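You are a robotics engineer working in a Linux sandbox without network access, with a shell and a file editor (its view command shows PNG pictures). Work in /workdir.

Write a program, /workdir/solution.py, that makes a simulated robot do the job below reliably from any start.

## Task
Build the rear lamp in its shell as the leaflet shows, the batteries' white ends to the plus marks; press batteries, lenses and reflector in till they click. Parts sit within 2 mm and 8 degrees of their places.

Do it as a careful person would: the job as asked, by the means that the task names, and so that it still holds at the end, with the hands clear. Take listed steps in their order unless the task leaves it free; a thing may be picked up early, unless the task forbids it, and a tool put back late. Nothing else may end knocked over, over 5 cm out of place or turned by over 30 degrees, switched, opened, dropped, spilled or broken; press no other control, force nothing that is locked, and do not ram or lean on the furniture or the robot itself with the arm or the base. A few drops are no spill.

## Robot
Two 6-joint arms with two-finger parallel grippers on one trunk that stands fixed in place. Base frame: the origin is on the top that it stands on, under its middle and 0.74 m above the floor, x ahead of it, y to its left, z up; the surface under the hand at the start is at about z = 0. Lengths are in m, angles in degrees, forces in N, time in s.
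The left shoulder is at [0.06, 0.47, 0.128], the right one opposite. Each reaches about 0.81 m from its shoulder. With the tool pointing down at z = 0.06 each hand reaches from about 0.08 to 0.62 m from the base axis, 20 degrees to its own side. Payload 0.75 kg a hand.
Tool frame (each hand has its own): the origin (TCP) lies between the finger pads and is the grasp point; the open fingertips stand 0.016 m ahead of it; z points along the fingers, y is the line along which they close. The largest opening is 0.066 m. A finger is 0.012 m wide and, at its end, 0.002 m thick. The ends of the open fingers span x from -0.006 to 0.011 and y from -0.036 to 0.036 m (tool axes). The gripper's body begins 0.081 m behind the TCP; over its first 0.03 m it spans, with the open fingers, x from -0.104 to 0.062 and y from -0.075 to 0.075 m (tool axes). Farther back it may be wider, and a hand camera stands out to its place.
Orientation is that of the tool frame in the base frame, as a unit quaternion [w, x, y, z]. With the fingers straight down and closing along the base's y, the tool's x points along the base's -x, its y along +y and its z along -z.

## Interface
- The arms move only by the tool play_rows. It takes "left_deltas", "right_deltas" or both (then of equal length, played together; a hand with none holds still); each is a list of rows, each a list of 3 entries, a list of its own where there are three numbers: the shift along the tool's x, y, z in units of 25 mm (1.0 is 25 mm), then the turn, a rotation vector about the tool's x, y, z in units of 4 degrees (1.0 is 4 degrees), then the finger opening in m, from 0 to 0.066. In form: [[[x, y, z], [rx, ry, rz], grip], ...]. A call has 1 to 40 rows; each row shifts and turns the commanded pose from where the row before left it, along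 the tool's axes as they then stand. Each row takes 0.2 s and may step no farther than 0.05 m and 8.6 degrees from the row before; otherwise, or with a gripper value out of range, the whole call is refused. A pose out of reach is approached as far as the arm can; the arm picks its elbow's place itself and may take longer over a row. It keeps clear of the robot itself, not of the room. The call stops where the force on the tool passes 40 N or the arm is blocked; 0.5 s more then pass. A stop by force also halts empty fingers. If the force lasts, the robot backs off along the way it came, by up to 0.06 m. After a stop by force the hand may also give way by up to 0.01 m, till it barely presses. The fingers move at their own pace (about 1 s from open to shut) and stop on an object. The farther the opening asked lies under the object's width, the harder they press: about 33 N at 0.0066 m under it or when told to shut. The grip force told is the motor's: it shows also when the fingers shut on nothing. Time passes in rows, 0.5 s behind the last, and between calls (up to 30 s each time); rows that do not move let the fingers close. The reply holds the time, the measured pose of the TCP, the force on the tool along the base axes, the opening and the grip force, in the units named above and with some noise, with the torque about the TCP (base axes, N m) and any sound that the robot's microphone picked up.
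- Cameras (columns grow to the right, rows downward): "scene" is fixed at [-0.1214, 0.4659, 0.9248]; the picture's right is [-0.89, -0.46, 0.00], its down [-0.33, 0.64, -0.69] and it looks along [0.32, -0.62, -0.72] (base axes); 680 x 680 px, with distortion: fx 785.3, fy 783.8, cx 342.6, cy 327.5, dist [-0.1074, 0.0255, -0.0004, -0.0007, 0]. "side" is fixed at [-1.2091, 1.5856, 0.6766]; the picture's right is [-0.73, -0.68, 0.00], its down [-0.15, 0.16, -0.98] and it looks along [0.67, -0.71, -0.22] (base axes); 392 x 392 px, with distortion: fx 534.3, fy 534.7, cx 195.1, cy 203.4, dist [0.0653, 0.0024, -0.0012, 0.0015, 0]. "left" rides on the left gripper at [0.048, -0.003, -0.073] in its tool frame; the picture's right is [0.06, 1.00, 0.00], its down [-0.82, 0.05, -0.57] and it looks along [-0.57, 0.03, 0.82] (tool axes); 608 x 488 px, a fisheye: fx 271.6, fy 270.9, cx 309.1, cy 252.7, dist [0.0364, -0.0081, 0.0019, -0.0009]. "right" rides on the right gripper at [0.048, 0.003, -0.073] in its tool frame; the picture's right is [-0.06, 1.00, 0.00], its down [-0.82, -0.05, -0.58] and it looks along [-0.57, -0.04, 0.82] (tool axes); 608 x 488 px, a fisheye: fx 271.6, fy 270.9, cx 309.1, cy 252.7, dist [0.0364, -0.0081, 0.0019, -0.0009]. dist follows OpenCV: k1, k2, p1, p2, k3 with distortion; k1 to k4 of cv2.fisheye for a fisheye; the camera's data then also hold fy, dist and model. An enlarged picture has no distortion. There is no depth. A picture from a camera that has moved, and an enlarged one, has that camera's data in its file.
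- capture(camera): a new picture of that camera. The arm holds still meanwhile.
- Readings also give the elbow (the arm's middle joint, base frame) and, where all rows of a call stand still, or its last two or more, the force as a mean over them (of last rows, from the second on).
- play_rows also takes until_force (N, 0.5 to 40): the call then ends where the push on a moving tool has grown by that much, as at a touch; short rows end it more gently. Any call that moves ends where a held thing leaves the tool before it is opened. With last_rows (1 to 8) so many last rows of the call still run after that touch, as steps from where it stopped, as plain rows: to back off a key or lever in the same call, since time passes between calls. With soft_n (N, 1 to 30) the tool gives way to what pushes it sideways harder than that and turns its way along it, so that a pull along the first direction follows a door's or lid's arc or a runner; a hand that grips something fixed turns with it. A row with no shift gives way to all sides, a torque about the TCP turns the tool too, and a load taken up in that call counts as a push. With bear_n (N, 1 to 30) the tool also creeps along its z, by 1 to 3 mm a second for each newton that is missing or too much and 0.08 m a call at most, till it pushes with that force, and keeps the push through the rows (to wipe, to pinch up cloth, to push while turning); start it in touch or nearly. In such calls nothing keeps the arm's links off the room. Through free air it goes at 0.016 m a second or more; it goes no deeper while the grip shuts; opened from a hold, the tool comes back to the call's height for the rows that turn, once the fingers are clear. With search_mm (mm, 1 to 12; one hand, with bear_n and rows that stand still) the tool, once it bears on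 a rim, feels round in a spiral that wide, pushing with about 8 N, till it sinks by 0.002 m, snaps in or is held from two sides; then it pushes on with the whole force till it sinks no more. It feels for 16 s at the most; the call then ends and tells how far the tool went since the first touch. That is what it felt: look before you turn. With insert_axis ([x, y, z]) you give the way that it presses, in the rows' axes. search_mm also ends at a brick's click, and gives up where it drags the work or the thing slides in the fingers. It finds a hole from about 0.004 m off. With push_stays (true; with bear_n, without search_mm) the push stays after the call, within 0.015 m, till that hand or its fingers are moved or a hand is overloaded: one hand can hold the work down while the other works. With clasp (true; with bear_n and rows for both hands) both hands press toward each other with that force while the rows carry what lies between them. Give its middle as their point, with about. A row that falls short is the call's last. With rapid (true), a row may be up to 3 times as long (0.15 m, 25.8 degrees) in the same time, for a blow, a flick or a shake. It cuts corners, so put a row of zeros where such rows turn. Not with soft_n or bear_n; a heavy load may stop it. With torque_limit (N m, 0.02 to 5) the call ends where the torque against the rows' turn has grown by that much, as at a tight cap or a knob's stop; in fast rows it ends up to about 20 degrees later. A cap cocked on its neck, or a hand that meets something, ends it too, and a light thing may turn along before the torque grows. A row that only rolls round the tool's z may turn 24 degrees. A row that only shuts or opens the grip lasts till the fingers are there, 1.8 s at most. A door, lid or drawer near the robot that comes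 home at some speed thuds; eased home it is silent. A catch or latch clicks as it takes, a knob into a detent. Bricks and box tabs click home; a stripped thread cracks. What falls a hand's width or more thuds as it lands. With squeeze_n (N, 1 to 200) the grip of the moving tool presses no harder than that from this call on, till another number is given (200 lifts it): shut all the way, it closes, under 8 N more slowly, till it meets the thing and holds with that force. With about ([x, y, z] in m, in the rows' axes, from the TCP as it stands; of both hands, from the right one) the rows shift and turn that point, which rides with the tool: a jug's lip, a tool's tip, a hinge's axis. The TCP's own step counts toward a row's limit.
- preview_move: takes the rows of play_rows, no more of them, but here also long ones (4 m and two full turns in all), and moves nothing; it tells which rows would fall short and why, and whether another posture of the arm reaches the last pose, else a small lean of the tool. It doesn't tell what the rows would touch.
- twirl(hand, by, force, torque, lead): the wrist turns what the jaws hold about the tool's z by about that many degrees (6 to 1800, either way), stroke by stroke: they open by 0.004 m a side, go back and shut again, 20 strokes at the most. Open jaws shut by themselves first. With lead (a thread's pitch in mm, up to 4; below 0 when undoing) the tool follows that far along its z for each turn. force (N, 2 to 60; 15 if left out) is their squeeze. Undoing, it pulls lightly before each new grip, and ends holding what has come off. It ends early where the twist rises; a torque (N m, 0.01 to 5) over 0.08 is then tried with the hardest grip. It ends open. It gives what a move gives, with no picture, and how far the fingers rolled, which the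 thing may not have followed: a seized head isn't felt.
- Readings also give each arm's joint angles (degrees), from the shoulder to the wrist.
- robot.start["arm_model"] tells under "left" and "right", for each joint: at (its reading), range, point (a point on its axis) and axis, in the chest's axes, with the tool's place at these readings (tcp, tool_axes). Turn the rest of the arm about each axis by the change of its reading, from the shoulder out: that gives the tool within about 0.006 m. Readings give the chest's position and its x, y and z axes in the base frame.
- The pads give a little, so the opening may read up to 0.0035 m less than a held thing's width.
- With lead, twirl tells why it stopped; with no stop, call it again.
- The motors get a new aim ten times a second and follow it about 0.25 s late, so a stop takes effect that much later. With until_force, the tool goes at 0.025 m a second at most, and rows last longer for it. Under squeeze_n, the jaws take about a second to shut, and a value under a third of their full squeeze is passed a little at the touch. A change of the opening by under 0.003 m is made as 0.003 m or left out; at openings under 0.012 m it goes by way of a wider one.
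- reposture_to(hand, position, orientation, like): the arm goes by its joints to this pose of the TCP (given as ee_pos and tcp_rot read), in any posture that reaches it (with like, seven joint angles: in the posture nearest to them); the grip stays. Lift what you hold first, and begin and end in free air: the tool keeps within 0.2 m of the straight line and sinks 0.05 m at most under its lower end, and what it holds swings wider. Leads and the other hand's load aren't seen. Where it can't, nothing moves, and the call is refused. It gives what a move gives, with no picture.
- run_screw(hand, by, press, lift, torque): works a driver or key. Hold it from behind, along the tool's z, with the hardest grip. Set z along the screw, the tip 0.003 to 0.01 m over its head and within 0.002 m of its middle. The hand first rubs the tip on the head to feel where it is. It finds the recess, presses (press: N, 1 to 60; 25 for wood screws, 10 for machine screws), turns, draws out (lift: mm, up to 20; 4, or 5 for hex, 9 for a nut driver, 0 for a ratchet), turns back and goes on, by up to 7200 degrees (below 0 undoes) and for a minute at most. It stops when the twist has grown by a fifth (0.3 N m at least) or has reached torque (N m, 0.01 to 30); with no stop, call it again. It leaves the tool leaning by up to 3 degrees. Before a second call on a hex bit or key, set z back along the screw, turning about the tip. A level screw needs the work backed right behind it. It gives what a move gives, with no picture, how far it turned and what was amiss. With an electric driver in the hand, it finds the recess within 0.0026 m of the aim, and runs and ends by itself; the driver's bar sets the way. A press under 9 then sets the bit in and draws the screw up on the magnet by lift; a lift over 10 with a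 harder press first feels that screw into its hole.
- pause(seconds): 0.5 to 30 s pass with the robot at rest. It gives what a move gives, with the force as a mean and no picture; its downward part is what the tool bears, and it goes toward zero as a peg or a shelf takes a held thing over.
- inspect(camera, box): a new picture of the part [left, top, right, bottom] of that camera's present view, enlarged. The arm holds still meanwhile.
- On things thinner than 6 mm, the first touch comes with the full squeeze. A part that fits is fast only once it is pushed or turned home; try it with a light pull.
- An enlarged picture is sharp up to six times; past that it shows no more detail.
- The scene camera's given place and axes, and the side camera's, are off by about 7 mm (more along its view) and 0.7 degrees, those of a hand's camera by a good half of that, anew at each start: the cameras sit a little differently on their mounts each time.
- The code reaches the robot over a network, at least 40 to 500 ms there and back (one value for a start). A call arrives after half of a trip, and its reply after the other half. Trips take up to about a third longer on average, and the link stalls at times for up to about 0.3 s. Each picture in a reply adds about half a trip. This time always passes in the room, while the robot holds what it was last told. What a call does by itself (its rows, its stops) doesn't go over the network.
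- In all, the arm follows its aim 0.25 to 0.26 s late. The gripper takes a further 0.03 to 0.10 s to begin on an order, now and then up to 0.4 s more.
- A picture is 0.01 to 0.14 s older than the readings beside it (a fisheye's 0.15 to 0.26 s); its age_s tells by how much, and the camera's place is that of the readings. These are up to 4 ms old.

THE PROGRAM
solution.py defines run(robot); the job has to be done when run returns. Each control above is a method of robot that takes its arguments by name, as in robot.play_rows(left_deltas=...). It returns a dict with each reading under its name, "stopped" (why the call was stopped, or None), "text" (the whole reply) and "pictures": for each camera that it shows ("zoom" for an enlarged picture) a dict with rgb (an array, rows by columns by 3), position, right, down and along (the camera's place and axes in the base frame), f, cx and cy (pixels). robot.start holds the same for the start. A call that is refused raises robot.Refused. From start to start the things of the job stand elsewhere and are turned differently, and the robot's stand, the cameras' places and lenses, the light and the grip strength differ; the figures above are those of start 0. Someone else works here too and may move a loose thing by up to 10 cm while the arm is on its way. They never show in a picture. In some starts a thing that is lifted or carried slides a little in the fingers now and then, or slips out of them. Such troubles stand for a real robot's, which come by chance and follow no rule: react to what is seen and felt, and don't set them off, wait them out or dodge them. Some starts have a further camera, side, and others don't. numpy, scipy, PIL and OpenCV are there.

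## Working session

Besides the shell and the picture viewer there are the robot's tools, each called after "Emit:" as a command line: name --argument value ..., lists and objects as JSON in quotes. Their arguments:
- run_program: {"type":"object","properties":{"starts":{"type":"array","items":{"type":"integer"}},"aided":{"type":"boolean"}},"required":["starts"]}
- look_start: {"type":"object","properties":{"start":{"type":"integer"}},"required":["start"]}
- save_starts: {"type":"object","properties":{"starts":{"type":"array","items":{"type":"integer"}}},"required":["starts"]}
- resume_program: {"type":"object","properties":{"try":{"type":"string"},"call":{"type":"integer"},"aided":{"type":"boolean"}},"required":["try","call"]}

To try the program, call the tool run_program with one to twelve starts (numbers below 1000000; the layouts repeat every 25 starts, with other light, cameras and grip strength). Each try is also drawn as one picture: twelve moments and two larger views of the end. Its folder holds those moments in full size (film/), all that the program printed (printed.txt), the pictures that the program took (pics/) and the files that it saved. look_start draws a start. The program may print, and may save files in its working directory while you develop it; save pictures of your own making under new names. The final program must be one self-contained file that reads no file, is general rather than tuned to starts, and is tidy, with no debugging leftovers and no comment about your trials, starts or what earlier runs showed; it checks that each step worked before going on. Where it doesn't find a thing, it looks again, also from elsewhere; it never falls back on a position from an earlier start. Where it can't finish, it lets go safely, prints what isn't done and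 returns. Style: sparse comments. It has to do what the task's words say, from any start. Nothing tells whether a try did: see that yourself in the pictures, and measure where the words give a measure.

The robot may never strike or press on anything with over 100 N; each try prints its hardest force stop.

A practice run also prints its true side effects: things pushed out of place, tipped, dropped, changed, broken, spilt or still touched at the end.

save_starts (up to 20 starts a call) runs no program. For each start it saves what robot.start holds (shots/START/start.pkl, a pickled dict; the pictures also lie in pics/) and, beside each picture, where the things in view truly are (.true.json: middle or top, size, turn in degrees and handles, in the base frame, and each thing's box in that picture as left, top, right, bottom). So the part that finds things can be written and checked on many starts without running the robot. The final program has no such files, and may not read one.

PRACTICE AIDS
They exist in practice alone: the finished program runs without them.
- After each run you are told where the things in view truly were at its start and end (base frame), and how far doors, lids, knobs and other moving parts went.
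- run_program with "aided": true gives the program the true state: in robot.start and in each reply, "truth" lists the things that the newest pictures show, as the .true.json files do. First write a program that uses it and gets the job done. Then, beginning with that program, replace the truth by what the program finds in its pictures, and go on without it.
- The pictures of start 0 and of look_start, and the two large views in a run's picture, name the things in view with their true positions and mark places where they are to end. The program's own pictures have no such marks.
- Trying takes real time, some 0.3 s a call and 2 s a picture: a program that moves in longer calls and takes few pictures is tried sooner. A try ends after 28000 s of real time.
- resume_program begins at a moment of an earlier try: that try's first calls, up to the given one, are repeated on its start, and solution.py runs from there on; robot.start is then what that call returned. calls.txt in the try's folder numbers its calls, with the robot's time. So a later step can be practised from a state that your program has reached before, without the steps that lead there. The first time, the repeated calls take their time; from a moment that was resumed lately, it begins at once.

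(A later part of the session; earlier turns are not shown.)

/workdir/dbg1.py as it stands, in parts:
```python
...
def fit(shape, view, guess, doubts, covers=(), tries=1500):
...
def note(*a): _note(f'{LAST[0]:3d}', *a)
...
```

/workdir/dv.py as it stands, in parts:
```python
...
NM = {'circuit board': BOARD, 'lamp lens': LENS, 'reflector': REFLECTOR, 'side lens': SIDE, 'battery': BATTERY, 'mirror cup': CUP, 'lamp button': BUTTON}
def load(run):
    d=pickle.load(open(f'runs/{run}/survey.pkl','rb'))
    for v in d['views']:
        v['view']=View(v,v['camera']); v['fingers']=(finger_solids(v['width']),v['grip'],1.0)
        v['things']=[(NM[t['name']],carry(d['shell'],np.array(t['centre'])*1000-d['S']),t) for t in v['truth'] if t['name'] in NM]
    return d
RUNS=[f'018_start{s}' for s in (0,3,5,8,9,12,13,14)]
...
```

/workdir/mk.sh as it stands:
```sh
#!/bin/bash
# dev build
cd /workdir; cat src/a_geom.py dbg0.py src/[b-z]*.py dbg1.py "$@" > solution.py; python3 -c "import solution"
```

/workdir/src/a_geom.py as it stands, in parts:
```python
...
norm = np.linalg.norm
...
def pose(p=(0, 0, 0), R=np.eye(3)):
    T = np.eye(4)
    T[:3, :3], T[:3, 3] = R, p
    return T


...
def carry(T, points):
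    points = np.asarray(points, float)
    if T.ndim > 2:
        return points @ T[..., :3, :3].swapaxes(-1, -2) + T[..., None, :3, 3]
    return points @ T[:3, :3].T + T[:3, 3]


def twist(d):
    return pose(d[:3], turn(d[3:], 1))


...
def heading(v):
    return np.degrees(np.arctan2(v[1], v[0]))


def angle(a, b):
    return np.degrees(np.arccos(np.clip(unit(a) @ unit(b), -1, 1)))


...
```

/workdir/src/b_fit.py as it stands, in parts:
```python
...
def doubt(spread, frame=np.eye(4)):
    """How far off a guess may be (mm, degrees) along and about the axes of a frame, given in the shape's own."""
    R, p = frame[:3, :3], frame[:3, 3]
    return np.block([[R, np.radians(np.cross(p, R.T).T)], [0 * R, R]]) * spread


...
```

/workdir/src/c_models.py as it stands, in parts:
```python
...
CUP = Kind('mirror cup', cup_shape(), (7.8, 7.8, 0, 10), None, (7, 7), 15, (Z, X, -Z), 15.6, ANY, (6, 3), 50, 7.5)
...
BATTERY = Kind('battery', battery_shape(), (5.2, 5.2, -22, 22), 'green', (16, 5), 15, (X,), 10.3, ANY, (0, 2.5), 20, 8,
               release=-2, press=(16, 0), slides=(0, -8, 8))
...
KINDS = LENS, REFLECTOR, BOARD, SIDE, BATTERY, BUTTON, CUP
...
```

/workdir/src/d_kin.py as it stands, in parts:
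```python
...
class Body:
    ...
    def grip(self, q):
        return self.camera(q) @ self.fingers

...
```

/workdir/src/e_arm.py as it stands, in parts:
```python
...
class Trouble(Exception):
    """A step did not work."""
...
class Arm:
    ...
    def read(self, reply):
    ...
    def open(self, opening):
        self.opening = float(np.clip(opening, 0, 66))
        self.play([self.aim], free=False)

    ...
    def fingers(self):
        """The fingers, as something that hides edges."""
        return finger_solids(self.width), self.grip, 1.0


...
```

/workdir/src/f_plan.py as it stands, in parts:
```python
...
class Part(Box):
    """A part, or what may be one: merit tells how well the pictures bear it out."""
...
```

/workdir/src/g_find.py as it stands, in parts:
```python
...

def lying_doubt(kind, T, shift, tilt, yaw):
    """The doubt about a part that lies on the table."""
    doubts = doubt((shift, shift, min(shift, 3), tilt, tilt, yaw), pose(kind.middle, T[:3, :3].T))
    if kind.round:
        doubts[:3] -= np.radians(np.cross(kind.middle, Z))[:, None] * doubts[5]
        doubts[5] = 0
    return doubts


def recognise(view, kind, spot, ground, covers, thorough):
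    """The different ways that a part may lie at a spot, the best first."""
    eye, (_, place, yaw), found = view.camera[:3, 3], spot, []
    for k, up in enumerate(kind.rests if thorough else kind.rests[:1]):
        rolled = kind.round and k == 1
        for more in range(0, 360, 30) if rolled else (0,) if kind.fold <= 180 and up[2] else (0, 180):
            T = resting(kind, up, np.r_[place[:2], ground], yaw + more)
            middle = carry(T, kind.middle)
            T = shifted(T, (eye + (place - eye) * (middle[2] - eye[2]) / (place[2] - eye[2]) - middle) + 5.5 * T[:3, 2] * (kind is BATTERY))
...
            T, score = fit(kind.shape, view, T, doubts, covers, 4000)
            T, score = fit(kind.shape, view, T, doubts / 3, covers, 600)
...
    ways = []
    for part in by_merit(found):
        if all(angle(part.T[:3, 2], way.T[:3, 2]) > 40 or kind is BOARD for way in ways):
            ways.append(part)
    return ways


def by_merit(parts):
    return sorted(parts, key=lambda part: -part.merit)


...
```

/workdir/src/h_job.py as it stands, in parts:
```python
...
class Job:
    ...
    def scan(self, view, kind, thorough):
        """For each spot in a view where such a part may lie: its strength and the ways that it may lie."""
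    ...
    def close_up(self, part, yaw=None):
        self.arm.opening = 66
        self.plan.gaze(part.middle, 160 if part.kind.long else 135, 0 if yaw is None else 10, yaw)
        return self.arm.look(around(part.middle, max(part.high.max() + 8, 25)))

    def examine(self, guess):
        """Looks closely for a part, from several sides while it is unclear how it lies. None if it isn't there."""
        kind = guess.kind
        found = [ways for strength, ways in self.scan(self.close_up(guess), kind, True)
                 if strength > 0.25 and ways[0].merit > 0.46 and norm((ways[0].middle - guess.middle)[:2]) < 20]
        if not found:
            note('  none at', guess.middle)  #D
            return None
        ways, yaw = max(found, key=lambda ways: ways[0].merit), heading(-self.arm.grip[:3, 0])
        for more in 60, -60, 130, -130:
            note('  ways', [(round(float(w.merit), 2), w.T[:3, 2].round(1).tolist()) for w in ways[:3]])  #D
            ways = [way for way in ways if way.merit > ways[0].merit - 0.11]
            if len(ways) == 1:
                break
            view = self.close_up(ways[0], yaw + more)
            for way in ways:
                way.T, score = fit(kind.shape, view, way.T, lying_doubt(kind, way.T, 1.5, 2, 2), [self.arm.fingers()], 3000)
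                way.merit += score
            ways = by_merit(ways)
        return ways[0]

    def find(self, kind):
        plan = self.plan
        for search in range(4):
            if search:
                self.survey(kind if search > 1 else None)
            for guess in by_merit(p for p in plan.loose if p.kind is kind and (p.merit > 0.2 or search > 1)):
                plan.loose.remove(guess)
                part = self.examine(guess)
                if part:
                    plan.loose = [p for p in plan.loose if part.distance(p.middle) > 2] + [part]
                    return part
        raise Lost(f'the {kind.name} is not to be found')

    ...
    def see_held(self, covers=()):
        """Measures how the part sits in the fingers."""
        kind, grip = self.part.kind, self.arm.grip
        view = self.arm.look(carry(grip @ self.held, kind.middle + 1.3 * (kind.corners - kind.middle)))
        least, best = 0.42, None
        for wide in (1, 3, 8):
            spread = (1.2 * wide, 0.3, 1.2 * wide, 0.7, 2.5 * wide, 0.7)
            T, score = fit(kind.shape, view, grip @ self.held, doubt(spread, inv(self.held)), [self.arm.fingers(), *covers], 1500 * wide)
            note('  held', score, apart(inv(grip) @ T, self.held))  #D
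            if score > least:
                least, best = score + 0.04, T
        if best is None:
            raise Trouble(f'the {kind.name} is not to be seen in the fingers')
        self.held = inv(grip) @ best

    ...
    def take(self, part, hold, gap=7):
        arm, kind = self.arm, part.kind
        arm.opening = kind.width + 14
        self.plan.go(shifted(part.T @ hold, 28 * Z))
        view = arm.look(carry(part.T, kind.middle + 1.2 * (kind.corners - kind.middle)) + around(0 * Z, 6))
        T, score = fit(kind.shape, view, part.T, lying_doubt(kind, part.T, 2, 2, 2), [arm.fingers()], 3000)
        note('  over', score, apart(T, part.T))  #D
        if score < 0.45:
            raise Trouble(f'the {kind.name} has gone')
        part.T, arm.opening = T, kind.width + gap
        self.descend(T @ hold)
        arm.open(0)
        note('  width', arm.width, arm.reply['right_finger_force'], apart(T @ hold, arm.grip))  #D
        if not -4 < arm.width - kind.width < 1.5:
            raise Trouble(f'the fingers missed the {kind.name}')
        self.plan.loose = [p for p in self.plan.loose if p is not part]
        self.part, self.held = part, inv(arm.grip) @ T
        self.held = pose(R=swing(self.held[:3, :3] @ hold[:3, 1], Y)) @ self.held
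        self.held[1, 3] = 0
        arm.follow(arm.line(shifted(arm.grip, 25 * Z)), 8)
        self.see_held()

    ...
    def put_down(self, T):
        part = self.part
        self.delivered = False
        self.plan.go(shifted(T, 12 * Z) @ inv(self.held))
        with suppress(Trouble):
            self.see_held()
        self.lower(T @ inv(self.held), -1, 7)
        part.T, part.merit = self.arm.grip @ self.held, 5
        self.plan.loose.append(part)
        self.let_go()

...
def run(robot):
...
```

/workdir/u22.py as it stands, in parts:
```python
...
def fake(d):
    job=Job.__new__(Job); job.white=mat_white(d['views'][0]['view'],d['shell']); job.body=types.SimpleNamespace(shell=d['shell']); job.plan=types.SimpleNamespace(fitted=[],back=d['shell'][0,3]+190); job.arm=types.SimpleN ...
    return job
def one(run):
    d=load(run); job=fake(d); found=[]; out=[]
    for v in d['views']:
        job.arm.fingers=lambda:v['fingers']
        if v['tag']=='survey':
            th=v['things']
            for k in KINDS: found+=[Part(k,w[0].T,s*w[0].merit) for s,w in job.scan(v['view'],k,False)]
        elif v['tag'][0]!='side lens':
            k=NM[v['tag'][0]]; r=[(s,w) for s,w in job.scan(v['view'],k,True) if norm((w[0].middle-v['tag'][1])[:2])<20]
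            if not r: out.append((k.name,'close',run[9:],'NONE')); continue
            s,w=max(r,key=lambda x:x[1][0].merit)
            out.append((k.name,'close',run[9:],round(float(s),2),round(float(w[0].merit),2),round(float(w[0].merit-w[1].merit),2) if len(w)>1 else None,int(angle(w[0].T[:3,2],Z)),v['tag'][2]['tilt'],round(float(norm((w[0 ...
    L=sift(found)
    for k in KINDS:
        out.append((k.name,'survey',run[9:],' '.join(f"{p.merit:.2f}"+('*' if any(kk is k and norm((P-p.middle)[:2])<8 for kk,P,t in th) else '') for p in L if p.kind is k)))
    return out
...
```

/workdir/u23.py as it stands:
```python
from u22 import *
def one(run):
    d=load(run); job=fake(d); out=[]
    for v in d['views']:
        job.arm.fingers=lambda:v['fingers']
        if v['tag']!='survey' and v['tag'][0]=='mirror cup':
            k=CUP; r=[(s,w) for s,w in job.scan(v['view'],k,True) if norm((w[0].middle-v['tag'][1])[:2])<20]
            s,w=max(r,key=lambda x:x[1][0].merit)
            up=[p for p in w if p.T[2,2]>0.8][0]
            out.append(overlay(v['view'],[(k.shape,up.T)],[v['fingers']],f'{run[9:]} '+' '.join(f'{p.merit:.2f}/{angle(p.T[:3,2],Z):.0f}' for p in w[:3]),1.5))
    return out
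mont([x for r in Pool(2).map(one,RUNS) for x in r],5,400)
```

View /workdir/v/a.png

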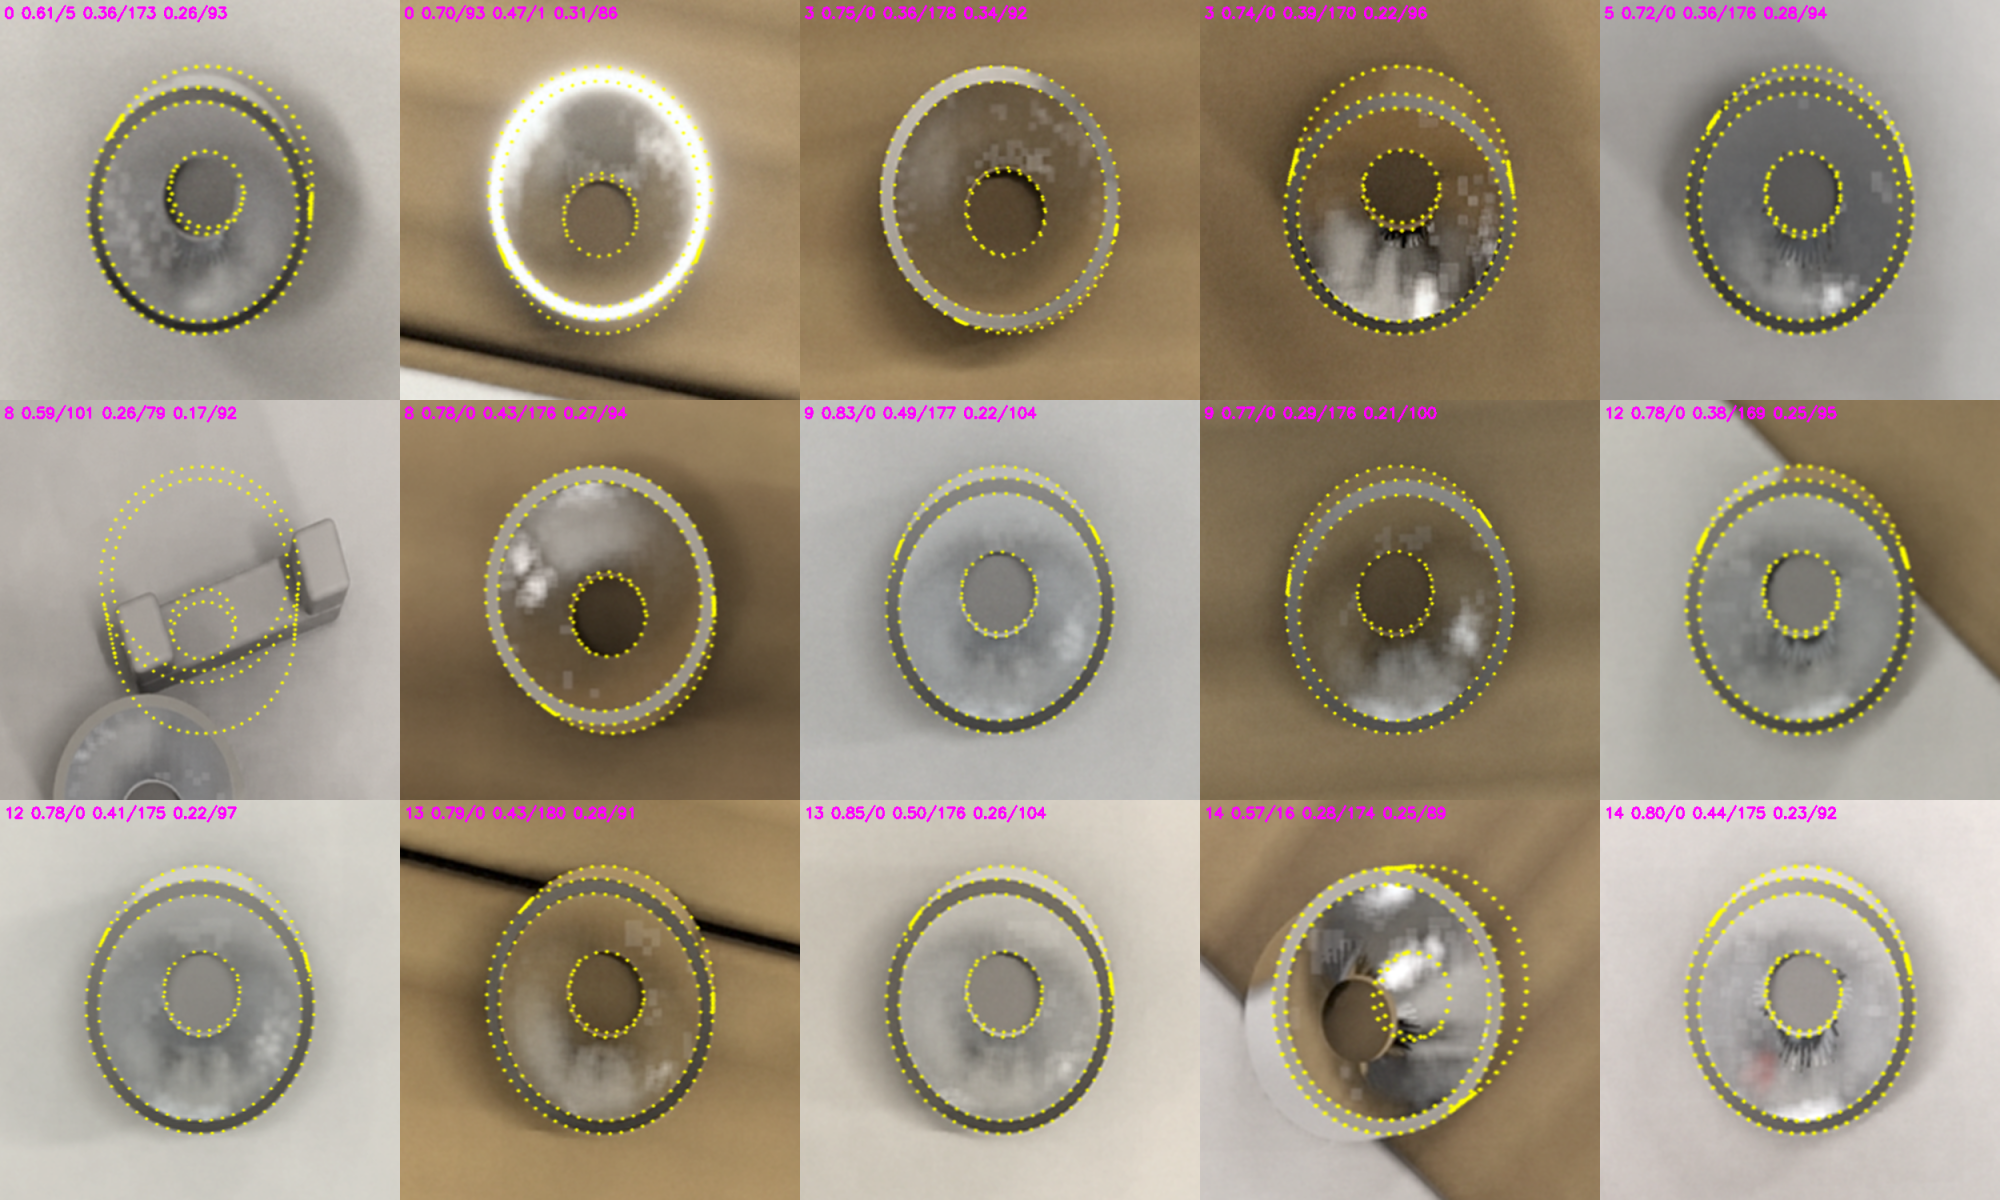

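```bash
cd /workdir; python3 - <<'EOF'
s=open('src/g_find.py').read()
a=s.index('def lying_doubt'); b=s.index('def recognise')
s=s[:a]+'''def lying_doubt(kind, T, shift, tilt, yaw):
    """The doubt about a part that lies on the table; it tilts about its top, which is best seen."""
    top = kind.middle + T[2, :3] * (kind.high - kind.low) / 2
    doubts = doubt((shift, shift, min(shift, 3), tilt, tilt, yaw), pose(top, T[:3, :3].T))
    doubts[5] *= not kind.round
    return doubts


'''+s[b:]
s=s.replace("""            doubts = lying_doubt(kind, T, 4 if kind.long else 2.5, 5 if kind.long else 9, 12 if rolled else 4)
            T, score = fit(kind.shape, view, T, doubts, covers, 4000)
            T, score = fit(kind.shape, view, T, doubts / 3, covers, 600)
""","""            for shift, tilt in ((4, 5), (0.7, 3)) if kind.long else ((2.5, 6), (0.4, 9), (0.3, 2)):
                T, score = fit(kind.shape, view, T, lying_doubt(kind, T, shift, tilt, 4 * shift if rolled else 1 + shift), covers, int(800 * (1 + shift)))
""")
open('src/g_find.py','w').write(s)
s=open('src/h_job.py').read()
s=s.replace("def examine(self, guess):","def examine(self, guess, thorough):").replace("self.scan(self.close_up(guess), kind, True)","self.scan(self.close_up(guess), kind, thorough)").replace("part = self.examine(guess)","part = self.examine(guess, search > 1 or kind is not CUP)")
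open('src/h_job.py','w').write(s)
s=open('u23.py').read()
s=s.replace("job.scan(v['view'],k,True)","job.scan(v['view'],k,False)")
open('u23.py','w').write(s)
s=open('u22.py').read()
s=s.replace("job.scan(v['view'],k,True)","job.scan(v['view'],k,k is not CUP)")
open('u22.py','w').write(s)
EOF
./mk.sh; python3 u23.py; python3 u22.py | grep -v '^[a-z]'
```

```text
    [('0', 0.86, 0.62, None, 1, 0, 0.5), ('3', 0.91, 0.67, None, 1, 1, 0.9), ('5', 0.9, 0.71, None, 0, 0, 0.3), ('8', 0.91, 0.72, None, 0, 0, 0.5), ('9', 0.89, 0.76, None, 3, 0, 1.9), ('12', 0.68, 0.67, None, 0, 0, 1.0), ('13', 0.93, 0.76, None, 1, 0, 0.7), ('14', 0.93, 0.7, None, 3, 0, 1.2)]
    [('0', 0.95, 0.69, None, 2, 0, 0.6), ('3', 0.91, 0.73, None, 0, 0, 1.2), ('5', 0.97, 0.66, None, 5, 3, 1.0), ('8', 0.61, 0.78, None, 0, 0, 0.4), ('9', 0.97, 0.64, None, 5, 2, 2.0), ('12', 0.94, 0.64, None, 7, 5, 1.0), ('13', 0.96, 0.8, None, 0, 0, 2.2), ('14', 0.89, 0.61, None, 0, 0, 8.3)]
    [('0', 0.69, 0.7, 0.16, 9, 11, 0.4), ('3', 0.67, 0.81, 0.18, 1, 0, 1.0), ('5', 0.57, 0.74, 0.18, 0, 0, 0.2), ('8', 0.66, 0.77, 0.18, 0, 0, 0.2), ('9', 0.78, 0.75, 0.15, 6, 7, 0.7), ('12', 0.67, 0.72, 0.18, 0, 0, 0.9), ('13', 0.52, 0.75, 0.19, 4, 4, 0.7), ('14', 0.6, 0.75, 0.18, 1, 0, 0.3)]
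    []
    [('0', 'NONE'), ('0', 0.93, 0.57, 0.1, 87, 0, 1.0), ('3', 0.99, 0.76, 0.18, 89, 0, 0.6), ('3', 0.97, 0.76, 0.15, 87, 0, 0.3), ('5', 0.95, 0.6, 0.08, 89, 0, 0.8), ('5', 0.94, 0.63, 0.11, 87, 0, 0.6), ('8', 0.95, 0.61, 0.08, 89, 0, 0.9), ('8', 0.97, 0.69, 0.17, 87, 0, 0.7), ('9', 0.97, 0.68, 0.18, 88, 0, 0.2), ('9', 0.94, 0.65, 0.17, 88, 0, 0.8), ('12', 0.96, 0.56, 0.17, 87, 0, 0.2), ('12', 0.95, 0.76, 0.15, 87, 0, 0.5), ('13', 0.98, 0.77, 0.18, 89, 0, 0.8), ('13', 0.95, 0.63, 0.19, 88, 0, 0.6), ('14', 0.95, 0.77, 0.18, 87, 0, 0.2), ('14', 0.94, 0.58, 0.2, 87, 0, 0.7)]
    [('0', 0.99, 0.78, 0.3, 0, 0, 1.1), ('3', 1.0, 0.61, 0.18, 89, 90, 1.7), ('5', 0.99, 0.74, 0.26, 0, 0, 0.2), ('8', 0.99, 0.69, 0.19, 0, 0, 0.5), ('9', 0.99, 0.82, 0.32, 0, 0, 1.5), ('12', 0.99, 0.77, 0.27, 0, 0, 0.3), ('13', 1.0, 0.85, 0.31, 0, 0, 0.5), ('14', 0.99, 0.8, 0.3, 0, 0, 0.6)]
    [('0', 0.73, 0.72, None, 0, 0, 1.0), ('0', 0.85, 0.47, None, 3, 0, 0.9), ('3', 0.71, 0.74, None, 0, 0, 2.2), ('3', 0.56, 0.74, None, 0, 0, 1.1), ('5', 0.69, 0.72, None, 0, 0, 0.8), ('8', 0.51, 0.59, None, 0, 0, 0.4), ('8', 0.71, 0.78, None, 0, 0, 0.6), ('9', 0.68, 0.83, None, 0, 0, 0.7), ('9', 0.56, 0.77, None, 0, 0, 2.1), ('12', 0.72, 0.78, None, 0, 0, 0.7), ('12', 0.67, 0.78, None, 0, 0, 0.7), ('13', 0.64, 0.79, None, 0, 0, 1.4), ('13', 0.78, 0.85, None, 0, 0, 0.6), ('14', 0.64, 0.58, None, 15, 19, 2.7), ('14', 0.58, 0.8, None, 0, 0, 0.2)]
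```

View /workdir/v/a.png

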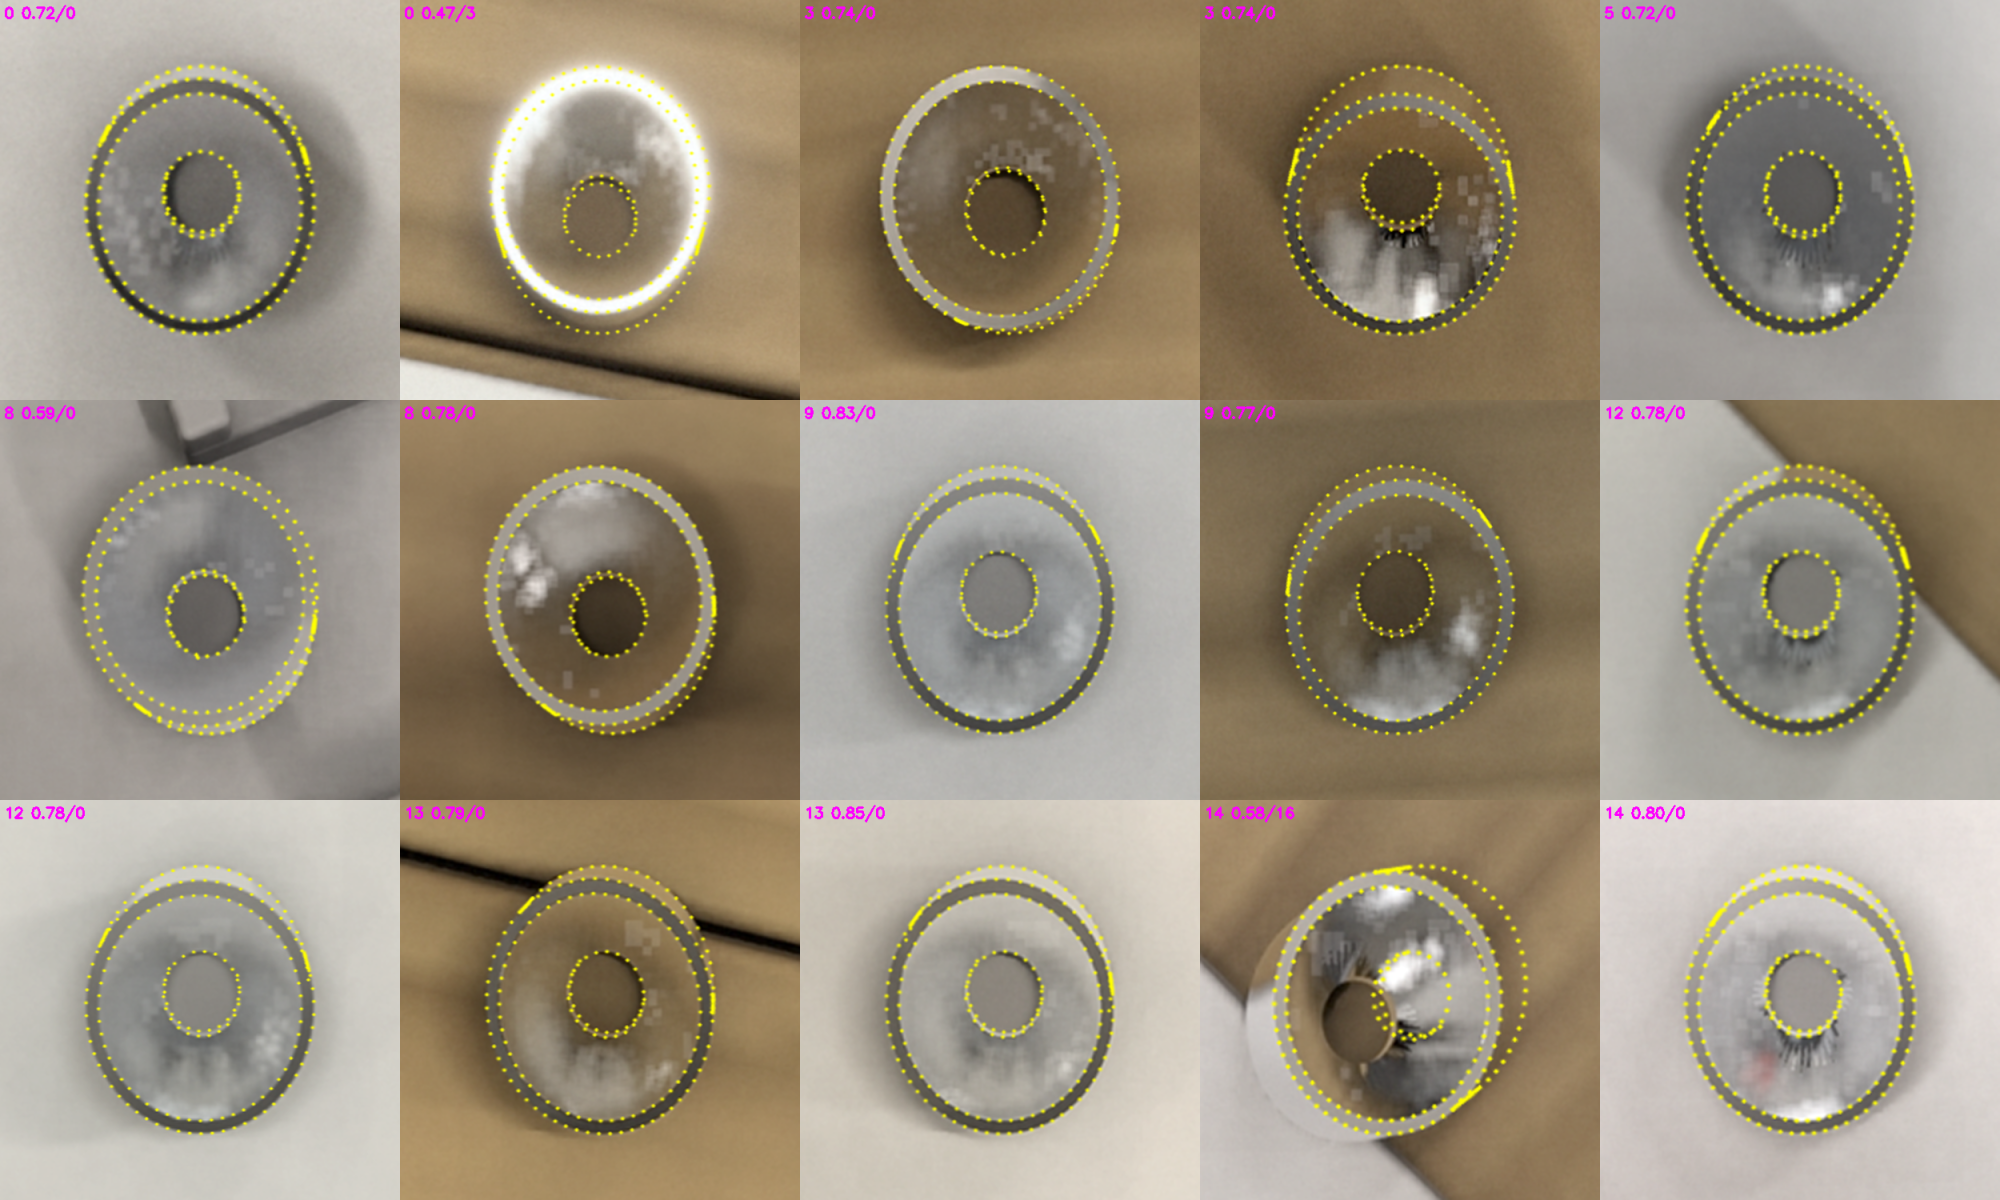

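```bash
cd /workdir; python3 - <<'EOF'
s=open('src/g_find.py').read()
s=s.replace('''def by_merit(parts):''','''def polish(kind, view, T, covers):
    """Fits a lying part again from many guesses near T, since it may lean on something."""
    best = fit(kind.shape, view, T, lying_doubt(kind, T, 1.5, 2, 2), covers, 3000)
    T, least = best[0], best[1] + 0.03
    spread = lying_doubt(kind, T, 4, 4, 0) if kind.long else lying_doubt(kind, T, 0.3, 12, 0)
    for d in np.random.default_rng(0).normal(size=(16, 6)):
        guess = T @ twist(spread @ d)
        found = fit(kind.shape, view, guess, lying_doubt(kind, guess, 2 if kind.long else 0.6, 4, 1), covers, 1000)
        if found[1] > least:
            best, least = found, found[1]
    return best


def by_merit(parts):''')
open('src/g_find.py','w').write(s)
s=open('src/h_job.py').read()
a=s.index('    def examine'); b=s.index('    def find(')
s=s[:a]+'''    def examine(self, guess, thorough):
        """Looks closely for a part, from more sides while it is unclear if and how it lies there."""
        kind, view = guess.kind, self.close_up(guess)
        found = [ways for strength, ways in self.scan(view, kind, thorough)
                 if strength > 0.25 and norm((ways[0].middle - guess.middle)[:2]) < 20]
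        ways, yaw = max(found, key=lambda ways: ways[0].merit, default=[])[:3], heading(-self.arm.grip[:3, 0])
        for way in ways:
            way.merit = -0.07 * rest_of(way)
        for more in 60, -60, 130, -130, None:
            for way in ways:
                way.T, score = polish(kind, view, way.T, [self.arm.fingers()])
                way.merit += score - 0.47
            ways = by_merit(ways)
            note('  ways', [(round(float(w.merit), 2), w.T[:3, 2].round(1).tolist()) for w in ways[:3]])  #D
            ways = [way for way in ways if way.merit > max(ways[0].merit, 0) - 0.11]
            if not ways or len(ways) == 1 and ways[0].merit > 0.11 or more is None:
                break
            view = self.close_up(ways[0], yaw + more)
        return Part(kind, ways[0].T) if ways and ways[0].merit > 0 else None

'''+s[b:]
s=s.replace("        if score < 0.45:\n            raise Trouble(f'the {kind.name} has gone')","        if score < 0.35:\n            raise Trouble(f'the {kind.name} has gone')").replace("least, best = 0.42, None","least, best = 0.35, None")
s=s.replace("part.T, part.merit = self.arm.grip @ self.held, 5","part.T, part.merit = self.arm.grip @ self.held, 2")
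open('src/h_job.py','w').write(s)
s=open('src/g_find.py').read()
s=s.replace("found.append(Part(kind, T, score - 0.07 * k))","found.append(Part(kind, T, score - oddness(kind, T)))")
s=s.replace('''def recognise(''','''def oddness(kind, T):
    """What it takes to believe that a part lies otherwise than usual."""
    up = T[2, 2]
    return 0.0 if abs(up - kind.rests[0][2]) < 0.5 else 0.14 if up < -0.5 and kind.round else 0.07


def recognise(''')
open('src/g_find.py','w').write(s)
s=open('src/h_job.py').read()
s=s.replace("way.merit = -0.07 * rest_of(way)","way.merit = -oddness(kind, way.T)")
open('src/h_job.py','w').write(s)
EOF
./mk.sh; cat > u24.py <<'EOF'
from u22 import *
def one(run):
    d=load(run); job=fake(d); out=[]
    for v in d['views']:
        job.arm.fingers=lambda:v['fingers']
        if v['tag']!='survey':
            k=NM[v['tag'][0]]; r=[(s,w) for s,w in job.scan(v['view'],k,k is not CUP) if norm((w[0].middle-v['tag'][1])[:2])<20]
            if not r: continue
            s,w=max(r,key=lambda x:x[1][0].merit)
            P=sorted([(sc-oddness(k,T),T) for p in w[:3] for T,sc in [polish(k,v['view'],p.T,[v['fingers']])]],key=lambda x:-x[0])
            T=P[0][1]; t=v['tag'][2]
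            out.append((k.name,run[9:],round(P[0][0],2),round(P[0][0]-P[1][0],2) if len(P)>1 else 1,round(angle(T[:3,2],Z))-t['tilt']-90*(k is BATTERY),round(norm((carry(T,k.middle)-v['tag'][1])[:2]),1)))
    return out
R=[x for r in Pool(2).map(one,RUNS) for x in r]
for k in KINDS:
    A=np.array([x[2:] for x in R if x[0]==k.name],float); print(k.name,'score',np.sort(A[:,0])[:3],'margin',np.sort(A[:,1])[:5],'tilt',np.sort(abs(A[:,2]))[-4:],'xy',np.sort(A[:,3])[-3:])
EOF
python3 u24.py
```

```text
lamp lens score [0.62 0.67 0.67] margin [1. 1. 1. 1. 1.] tilt [1. 2. 2. 4.] xy [0.9 1.  1.9]
reflector score [0.64 0.64 0.66] margin [1. 1. 1. 1. 1.] tilt [2. 3. 3. 3.] xy [1.2 2.  2.2]
circuit board score [0.7  0.72 0.74] margin [0.14 0.16 0.17 0.18 0.18] tilt [1. 1. 1. 2.] xy [0.7 0.9 1. ]
side lens score [0.61 0.61 0.64] margin [0.01 0.02 0.02 0.02 0.02] tilt [3. 3. 3. 4.] xy [1.8 1.9 2.1]
battery score [0.56 0.58 0.59] margin [0.07 0.08 0.08 0.15 0.15] tilt [2. 3. 3. 3.] xy [0.8 0.9 1. ]
button score [0.61 0.69 0.74] margin [0.18 0.19 0.26 0.27 0.3 ] tilt [0. 0. 0. 1.] xy [1.1 1.5 1.7]
mirror cup score [0.47 0.59 0.61] margin [1. 1. 1. 1. 1.] tilt [0. 0. 2. 3.] xy [2.1 2.2 2.7]
```

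Emit:
run_program --starts '[0,1,3,5]'

```text
start 0: the program ran to its end; ended at 1051 s after 650 calls; force stops 0; side effects: none; picture: runs/019_start0/film.png
truly, at the start (base frame, m): circuit board middle [0.253, -0.012, 0.013], turned -26.0 degrees; mirror cup middle [0.438, -0.322, 0.009], turned 26.0 degrees; mirror cup middle [0.179, -0.326, 0.005], turned 88.0 degrees; lamp button middle [0.076, -0.182, 0.006], turned -29.0 degrees; battery middle [0.219, -0.313, 0.009], turned -84.0 degrees; side lens middle [0.474, -0.04, 0.006], turned 0.0 degrees; battery middle [0.353, -0.329, 0.009], turned -89.0 degrees; side lens middle [0.297, -0.357, 0.007], turned -84.0 degrees; lamp lens middle [0.385, -0.08, 0.015], turned -17.0 degrees; reflector middle [0.146, -0.24, 0.011], turned -67.0 degrees; new jockey wheel middle [0.238, 0.355, 0.015], turned -90.0 degrees; lamp shell middle [0.33, -0.21, 0.012], turned -90.0 degrees; cage plate middle [0.44, 0.222, 0.014], turned -90.0 degrees; new jockey wheel middle [0.238, 0.27, 0.015], turned -90.0 degrees; leaflet middle [0.629, 0.25, 0.133], turned -90.0 degrees; folded orange t-shirt middle [0.122, -0.713, 0.052], turned -180.0 degrees
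truly, at the end (base frame, m): circuit board middle [0.344, -0.21, 0.018], turned -90.0 degrees; lamp button middle [0.344, -0.21, 0.027], turned 16.0 degrees; side lens middle [0.33, -0.272, 0.018], turned -90.0 degrees; side lens middle [0.33, -0.149, 0.018], turned 90.0 degrees; lamp lens middle [0.344, -0.21, 0.018], turned -90.0 degrees; reflector middle [0.316, -0.21, 0.018], turned 90.0 degrees; lamp shell middle [0.33, -0.21, 0.012], turned -90.0 degrees; new jockey wheel middle [0.238, 0.355, 0.015], turned -90.0 degrees; leaflet middle [0.619, -0.235, 0.133], turned -94.0 degrees; scrap tray middle [0.295, 0.082, 0.011], turned -90.0 degrees; worn jockey wheel middle [0.47, 0.053, 0.003], turned -90.0 degrees; cage plate middle [0.44, 0.222, 0.014], turned -90.0 degrees; new jockey wheel middle [0.238, 0.27, 0.015], turned -90.0 degrees; leaflet middle [0.629, 0.25, 0.133], turned -90.0 degrees; thumb nut middle [0.277, 0.188, 0.013], turned -90.0 degrees; worn jockey wheel middle [0.47, 0.115, 0.003], turned -90.0 degrees
The rear lamp is built.

start 1: the program ran to its end; ended at 1060 s after 540 calls; force stops 0; side effects: none; picture: runs/019_start1/film.png
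truly, at the start (base frame, m): circuit board middle [0.19, -0.066, 0.01], turned -119.0 degrees; mirror cup middle [0.458, -0.4, 0.009], turned 3.0 degrees; mirror cup middle [0.389, -0.328, 0.009], turned 46.0 degrees; lamp button middle [0.367, -0.384, 0.01], turned 140.0 degrees; battery middle [0.334, -0.344, 0.009], turned -82.0 degrees; side lens middle [0.36, 0.001, 0.006], turned 90.0 degrees; battery middle [0.249, -0.269, 0.009], turned -81.0 degrees; side lens middle [0.264, -0.064, 0.007], turned 0.0 degrees; lamp lens middle [0.19, -0.161, 0.015], turned -168.0 degrees; reflector middle [0.301, -0.459, 0.013], turned 100.0 degrees; lamp shell middle [0.33, -0.21, 0.012], turned -90.0 degrees; new jockey wheel middle [0.238, 0.355, 0.015], turned -90.0 degrees; leaflet middle [0.614, -0.245, 0.133], turned -95.0 degrees; cage plate middle [0.44, 0.222, 0.014], turned -90.0 degrees; new jockey wheel middle [0.238, 0.27, 0.015], turned -90.0 degrees; leaflet middle [0.629, 0.25, 0.133], turned -90.0 degrees
truly, at the end (base frame, m): circuit board middle [0.344, -0.21, 0.018], turned -90.0 degrees; mirror cup middle [0.344, -0.232, 0.019], turned 114.0 degrees; mirror cup middle [0.344, -0.188, 0.019], turned -179.0 degrees; lamp button middle [0.344, -0.209, 0.027], turned 64.0 degrees; battery middle [0.317, -0.185, 0.016], turned -90.0 degrees; side lens middle [0.33, -0.148, 0.018], turned 90.0 degrees; battery middle [0.316, -0.234, 0.016], turned -90.0 degrees; side lens middle [0.33, -0.271, 0.018], turned -90.0 degrees; lamp lens middle [0.344, -0.21, 0.018], turned -90.0 degrees; reflector middle [0.316, -0.21, 0.018], turned 90.0 degrees; lamp shell middle [0.33, -0.21, 0.012], turned -90.0 degrees; leaflet middle [0.614, -0.245, 0.133],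 turned -95.0 degrees; new jockey wheel middle [0.238, 0.355, 0.015], turned -90.0 degrees; scrap tray middle [0.295, 0.082, 0.011], turned -90.0 degrees; worn jockey wheel middle [0.47, 0.053, 0.003], turned -90.0 degrees; cage plate middle [0.44, 0.222, 0.014], turned -90.0 degrees
The rear lamp is built.

start 3: the program ran to its end; ended at 1070 s after 606 calls; force stops 0; side effects: none; picture: runs/019_start3/film.png
truly, at the start (base frame, m): circuit board middle [0.217, -0.177, 0.01], turned 11.0 degrees; mirror cup middle [0.272, -0.503, 0.005], turned -94.0 degrees; mirror cup middle [0.14, -0.242, 0.005], turned 171.0 degrees; lamp button middle [0.176, -0.027, 0.006], turned 91.0 degrees; battery middle [0.218, -0.355, 0.014], turned -90.0 degrees; side lens middle [0.096, -0.131, 0.003], turned -174.0 degrees; battery middle [0.257, -0.247, 0.009], turned -119.0 degrees; side lens middle [0.245, -0.119, 0.007], turned -3.0 degrees; lamp lens middle [0.431, 0.021, 0.016], turned -139.0 degrees; reflector middle [0.38, -0.41, 0.015], turned -63.0 degrees; scrap tray middle [0.295, 0.082, 0.011], turned -90.0 degrees; thumb nut middle [0.277, 0.188, 0.013], turned -90.0 degrees; worn jockey wheel middle [0.47, 0.053, 0.003], turned -90.0 degrees; lamp shell middle [0.33, -0.21, 0.012], turned -90.0 degrees; thumb nut middle [0.222, 0.188, 0.013], turned -90.0 degrees; worn jockey wheel middle [0.47, 0.115, 0.003], turned -90.0 degrees
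truly, at the end (base frame, m): circuit board middle [0.344, -0.209, 0.018], turned -90.0 degrees; mirror cup middle [0.344, -0.188, 0.019], turned 55.0 degrees; mirror cup middle [0.344, -0.231, 0.019], turned -131.0 degrees; lamp button middle [0.344, -0.209, 0.027], turned 134.0 degrees; battery middle [0.317, -0.185, 0.016], turned -90.0 degrees; side lens middle [0.331, -0.148, 0.018], turned 90.0 degrees; battery middle [0.317, -0.234, 0.016], turned -90.0 degrees; side lens middle [0.331, -0.271, 0.018], turned -90.0 degrees; lamp lens middle [0.344, -0.209, 0.018], turned 90.0 degrees; reflector middle [0.317, -0.209, 0.018], turned -90.0 degrees; lamp shell middle [0.331, -0.209, 0.012], turned -90.0 degrees; new jockey wheel middle [0.238, 0.355, 0.015], turned -90.0 degrees; new jockey wheel middle [0.238, 0.27, 0.015], turned -90.0 degrees; leaflet middle [0.605, -0.224, 0.133], turned -87.0 degrees; thumb nut middle [0.277, 0.188, 0.013], turned -90.0 degrees; scrap tray middle [0.295, 0.082, 0.011], turned -90.0 degrees
The rear lamp is built.

start 5: the program ran to its end; ended at 1159 s after 668 calls; force stops 0; side effects: none; picture: runs/019_start5/film.png
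truly, at the start (base frame, m): circuit board middle [0.229, -0.167, 0.01], turned -24.0 degrees; mirror cup middle [0.135, -0.376, 0.005], turned 42.0 degrees; mirror cup middle [0.355, -0.359, 0.009], turned 85.0 degrees; lamp button middle [0.425, -0.157, 0.01], turned 107.0 degrees; battery middle [0.239, -0.281, 0.009], turned -68.0 degrees; side lens middle [0.094, -0.117, 0.003], turned 32.0 degrees; battery middle [0.279, -0.346, 0.009], turned -88.0 degrees; side lens middle [0.4, -0.33, 0.007], turned 157.0 degrees; lamp lens middle [0.373, -0.044, 0.015], turned -53.0 degrees; reflector middle [0.394, -0.442, 0.014], turned 56.0 degrees; new jockey wheel middle [0.238, 0.355, 0.015], turned -90.0 degrees; cage plate middle [0.44, 0.222, 0.014], turned -90.0 degrees; new jockey wheel middle [0.238, 0.27, 0.015], turned -90.0 degrees; leaflet middle [0.629, 0.25, 0.133], turned -90.0 degrees; thumb nut middle [0.277, 0.188, 0.013], turned -90.0 degrees; lamp shell middle [0.33, -0.21, 0.012], turned -90.0 degrees
truly, at the end (base frame, m): circuit board middle [0.344, -0.21, 0.018], turned -90.0 degrees; mirror cup middle [0.344, -0.231, 0.019], turned -74.0 degrees; mirror cup middle [0.344, -0.188, 0.019], turned -123.0 degrees; lamp button middle [0.344, -0.21, 0.027], turned 93.0 degrees; battery middle [0.317, -0.185, 0.016], turned -90.0 degrees; side lens middle [0.331, -0.148, 0.018], turned 90.0 degrees; battery middle [0.317, -0.234, 0.016], turned -90.0 degrees; side lens middle [0.331, -0.271, 0.018], turned -90.0 degrees; lamp lens middle [0.344, -0.209, 0.018], turned -90.0 degrees; reflector middle [0.317, -0.209, 0.018], turned -90.0 degrees; lamp shell middle [0.331, -0.209, 0.012], turned -90.0 degrees; new jockey wheel middle [0.238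, 0.355, 0.015], turned -90.0 degrees; leaflet middle [0.61, -0.261, 0.133], turned -91.0 degrees; cage plate middle [0.44, 0.222, 0.014], turned -90.0 degrees; new jockey wheel middle [0.238, 0.27, 0.015], turned -90.0 degrees; scrap tray middle [0.295, 0.082, 0.011], turned -90.0 degrees
The rear lamp is built.
```

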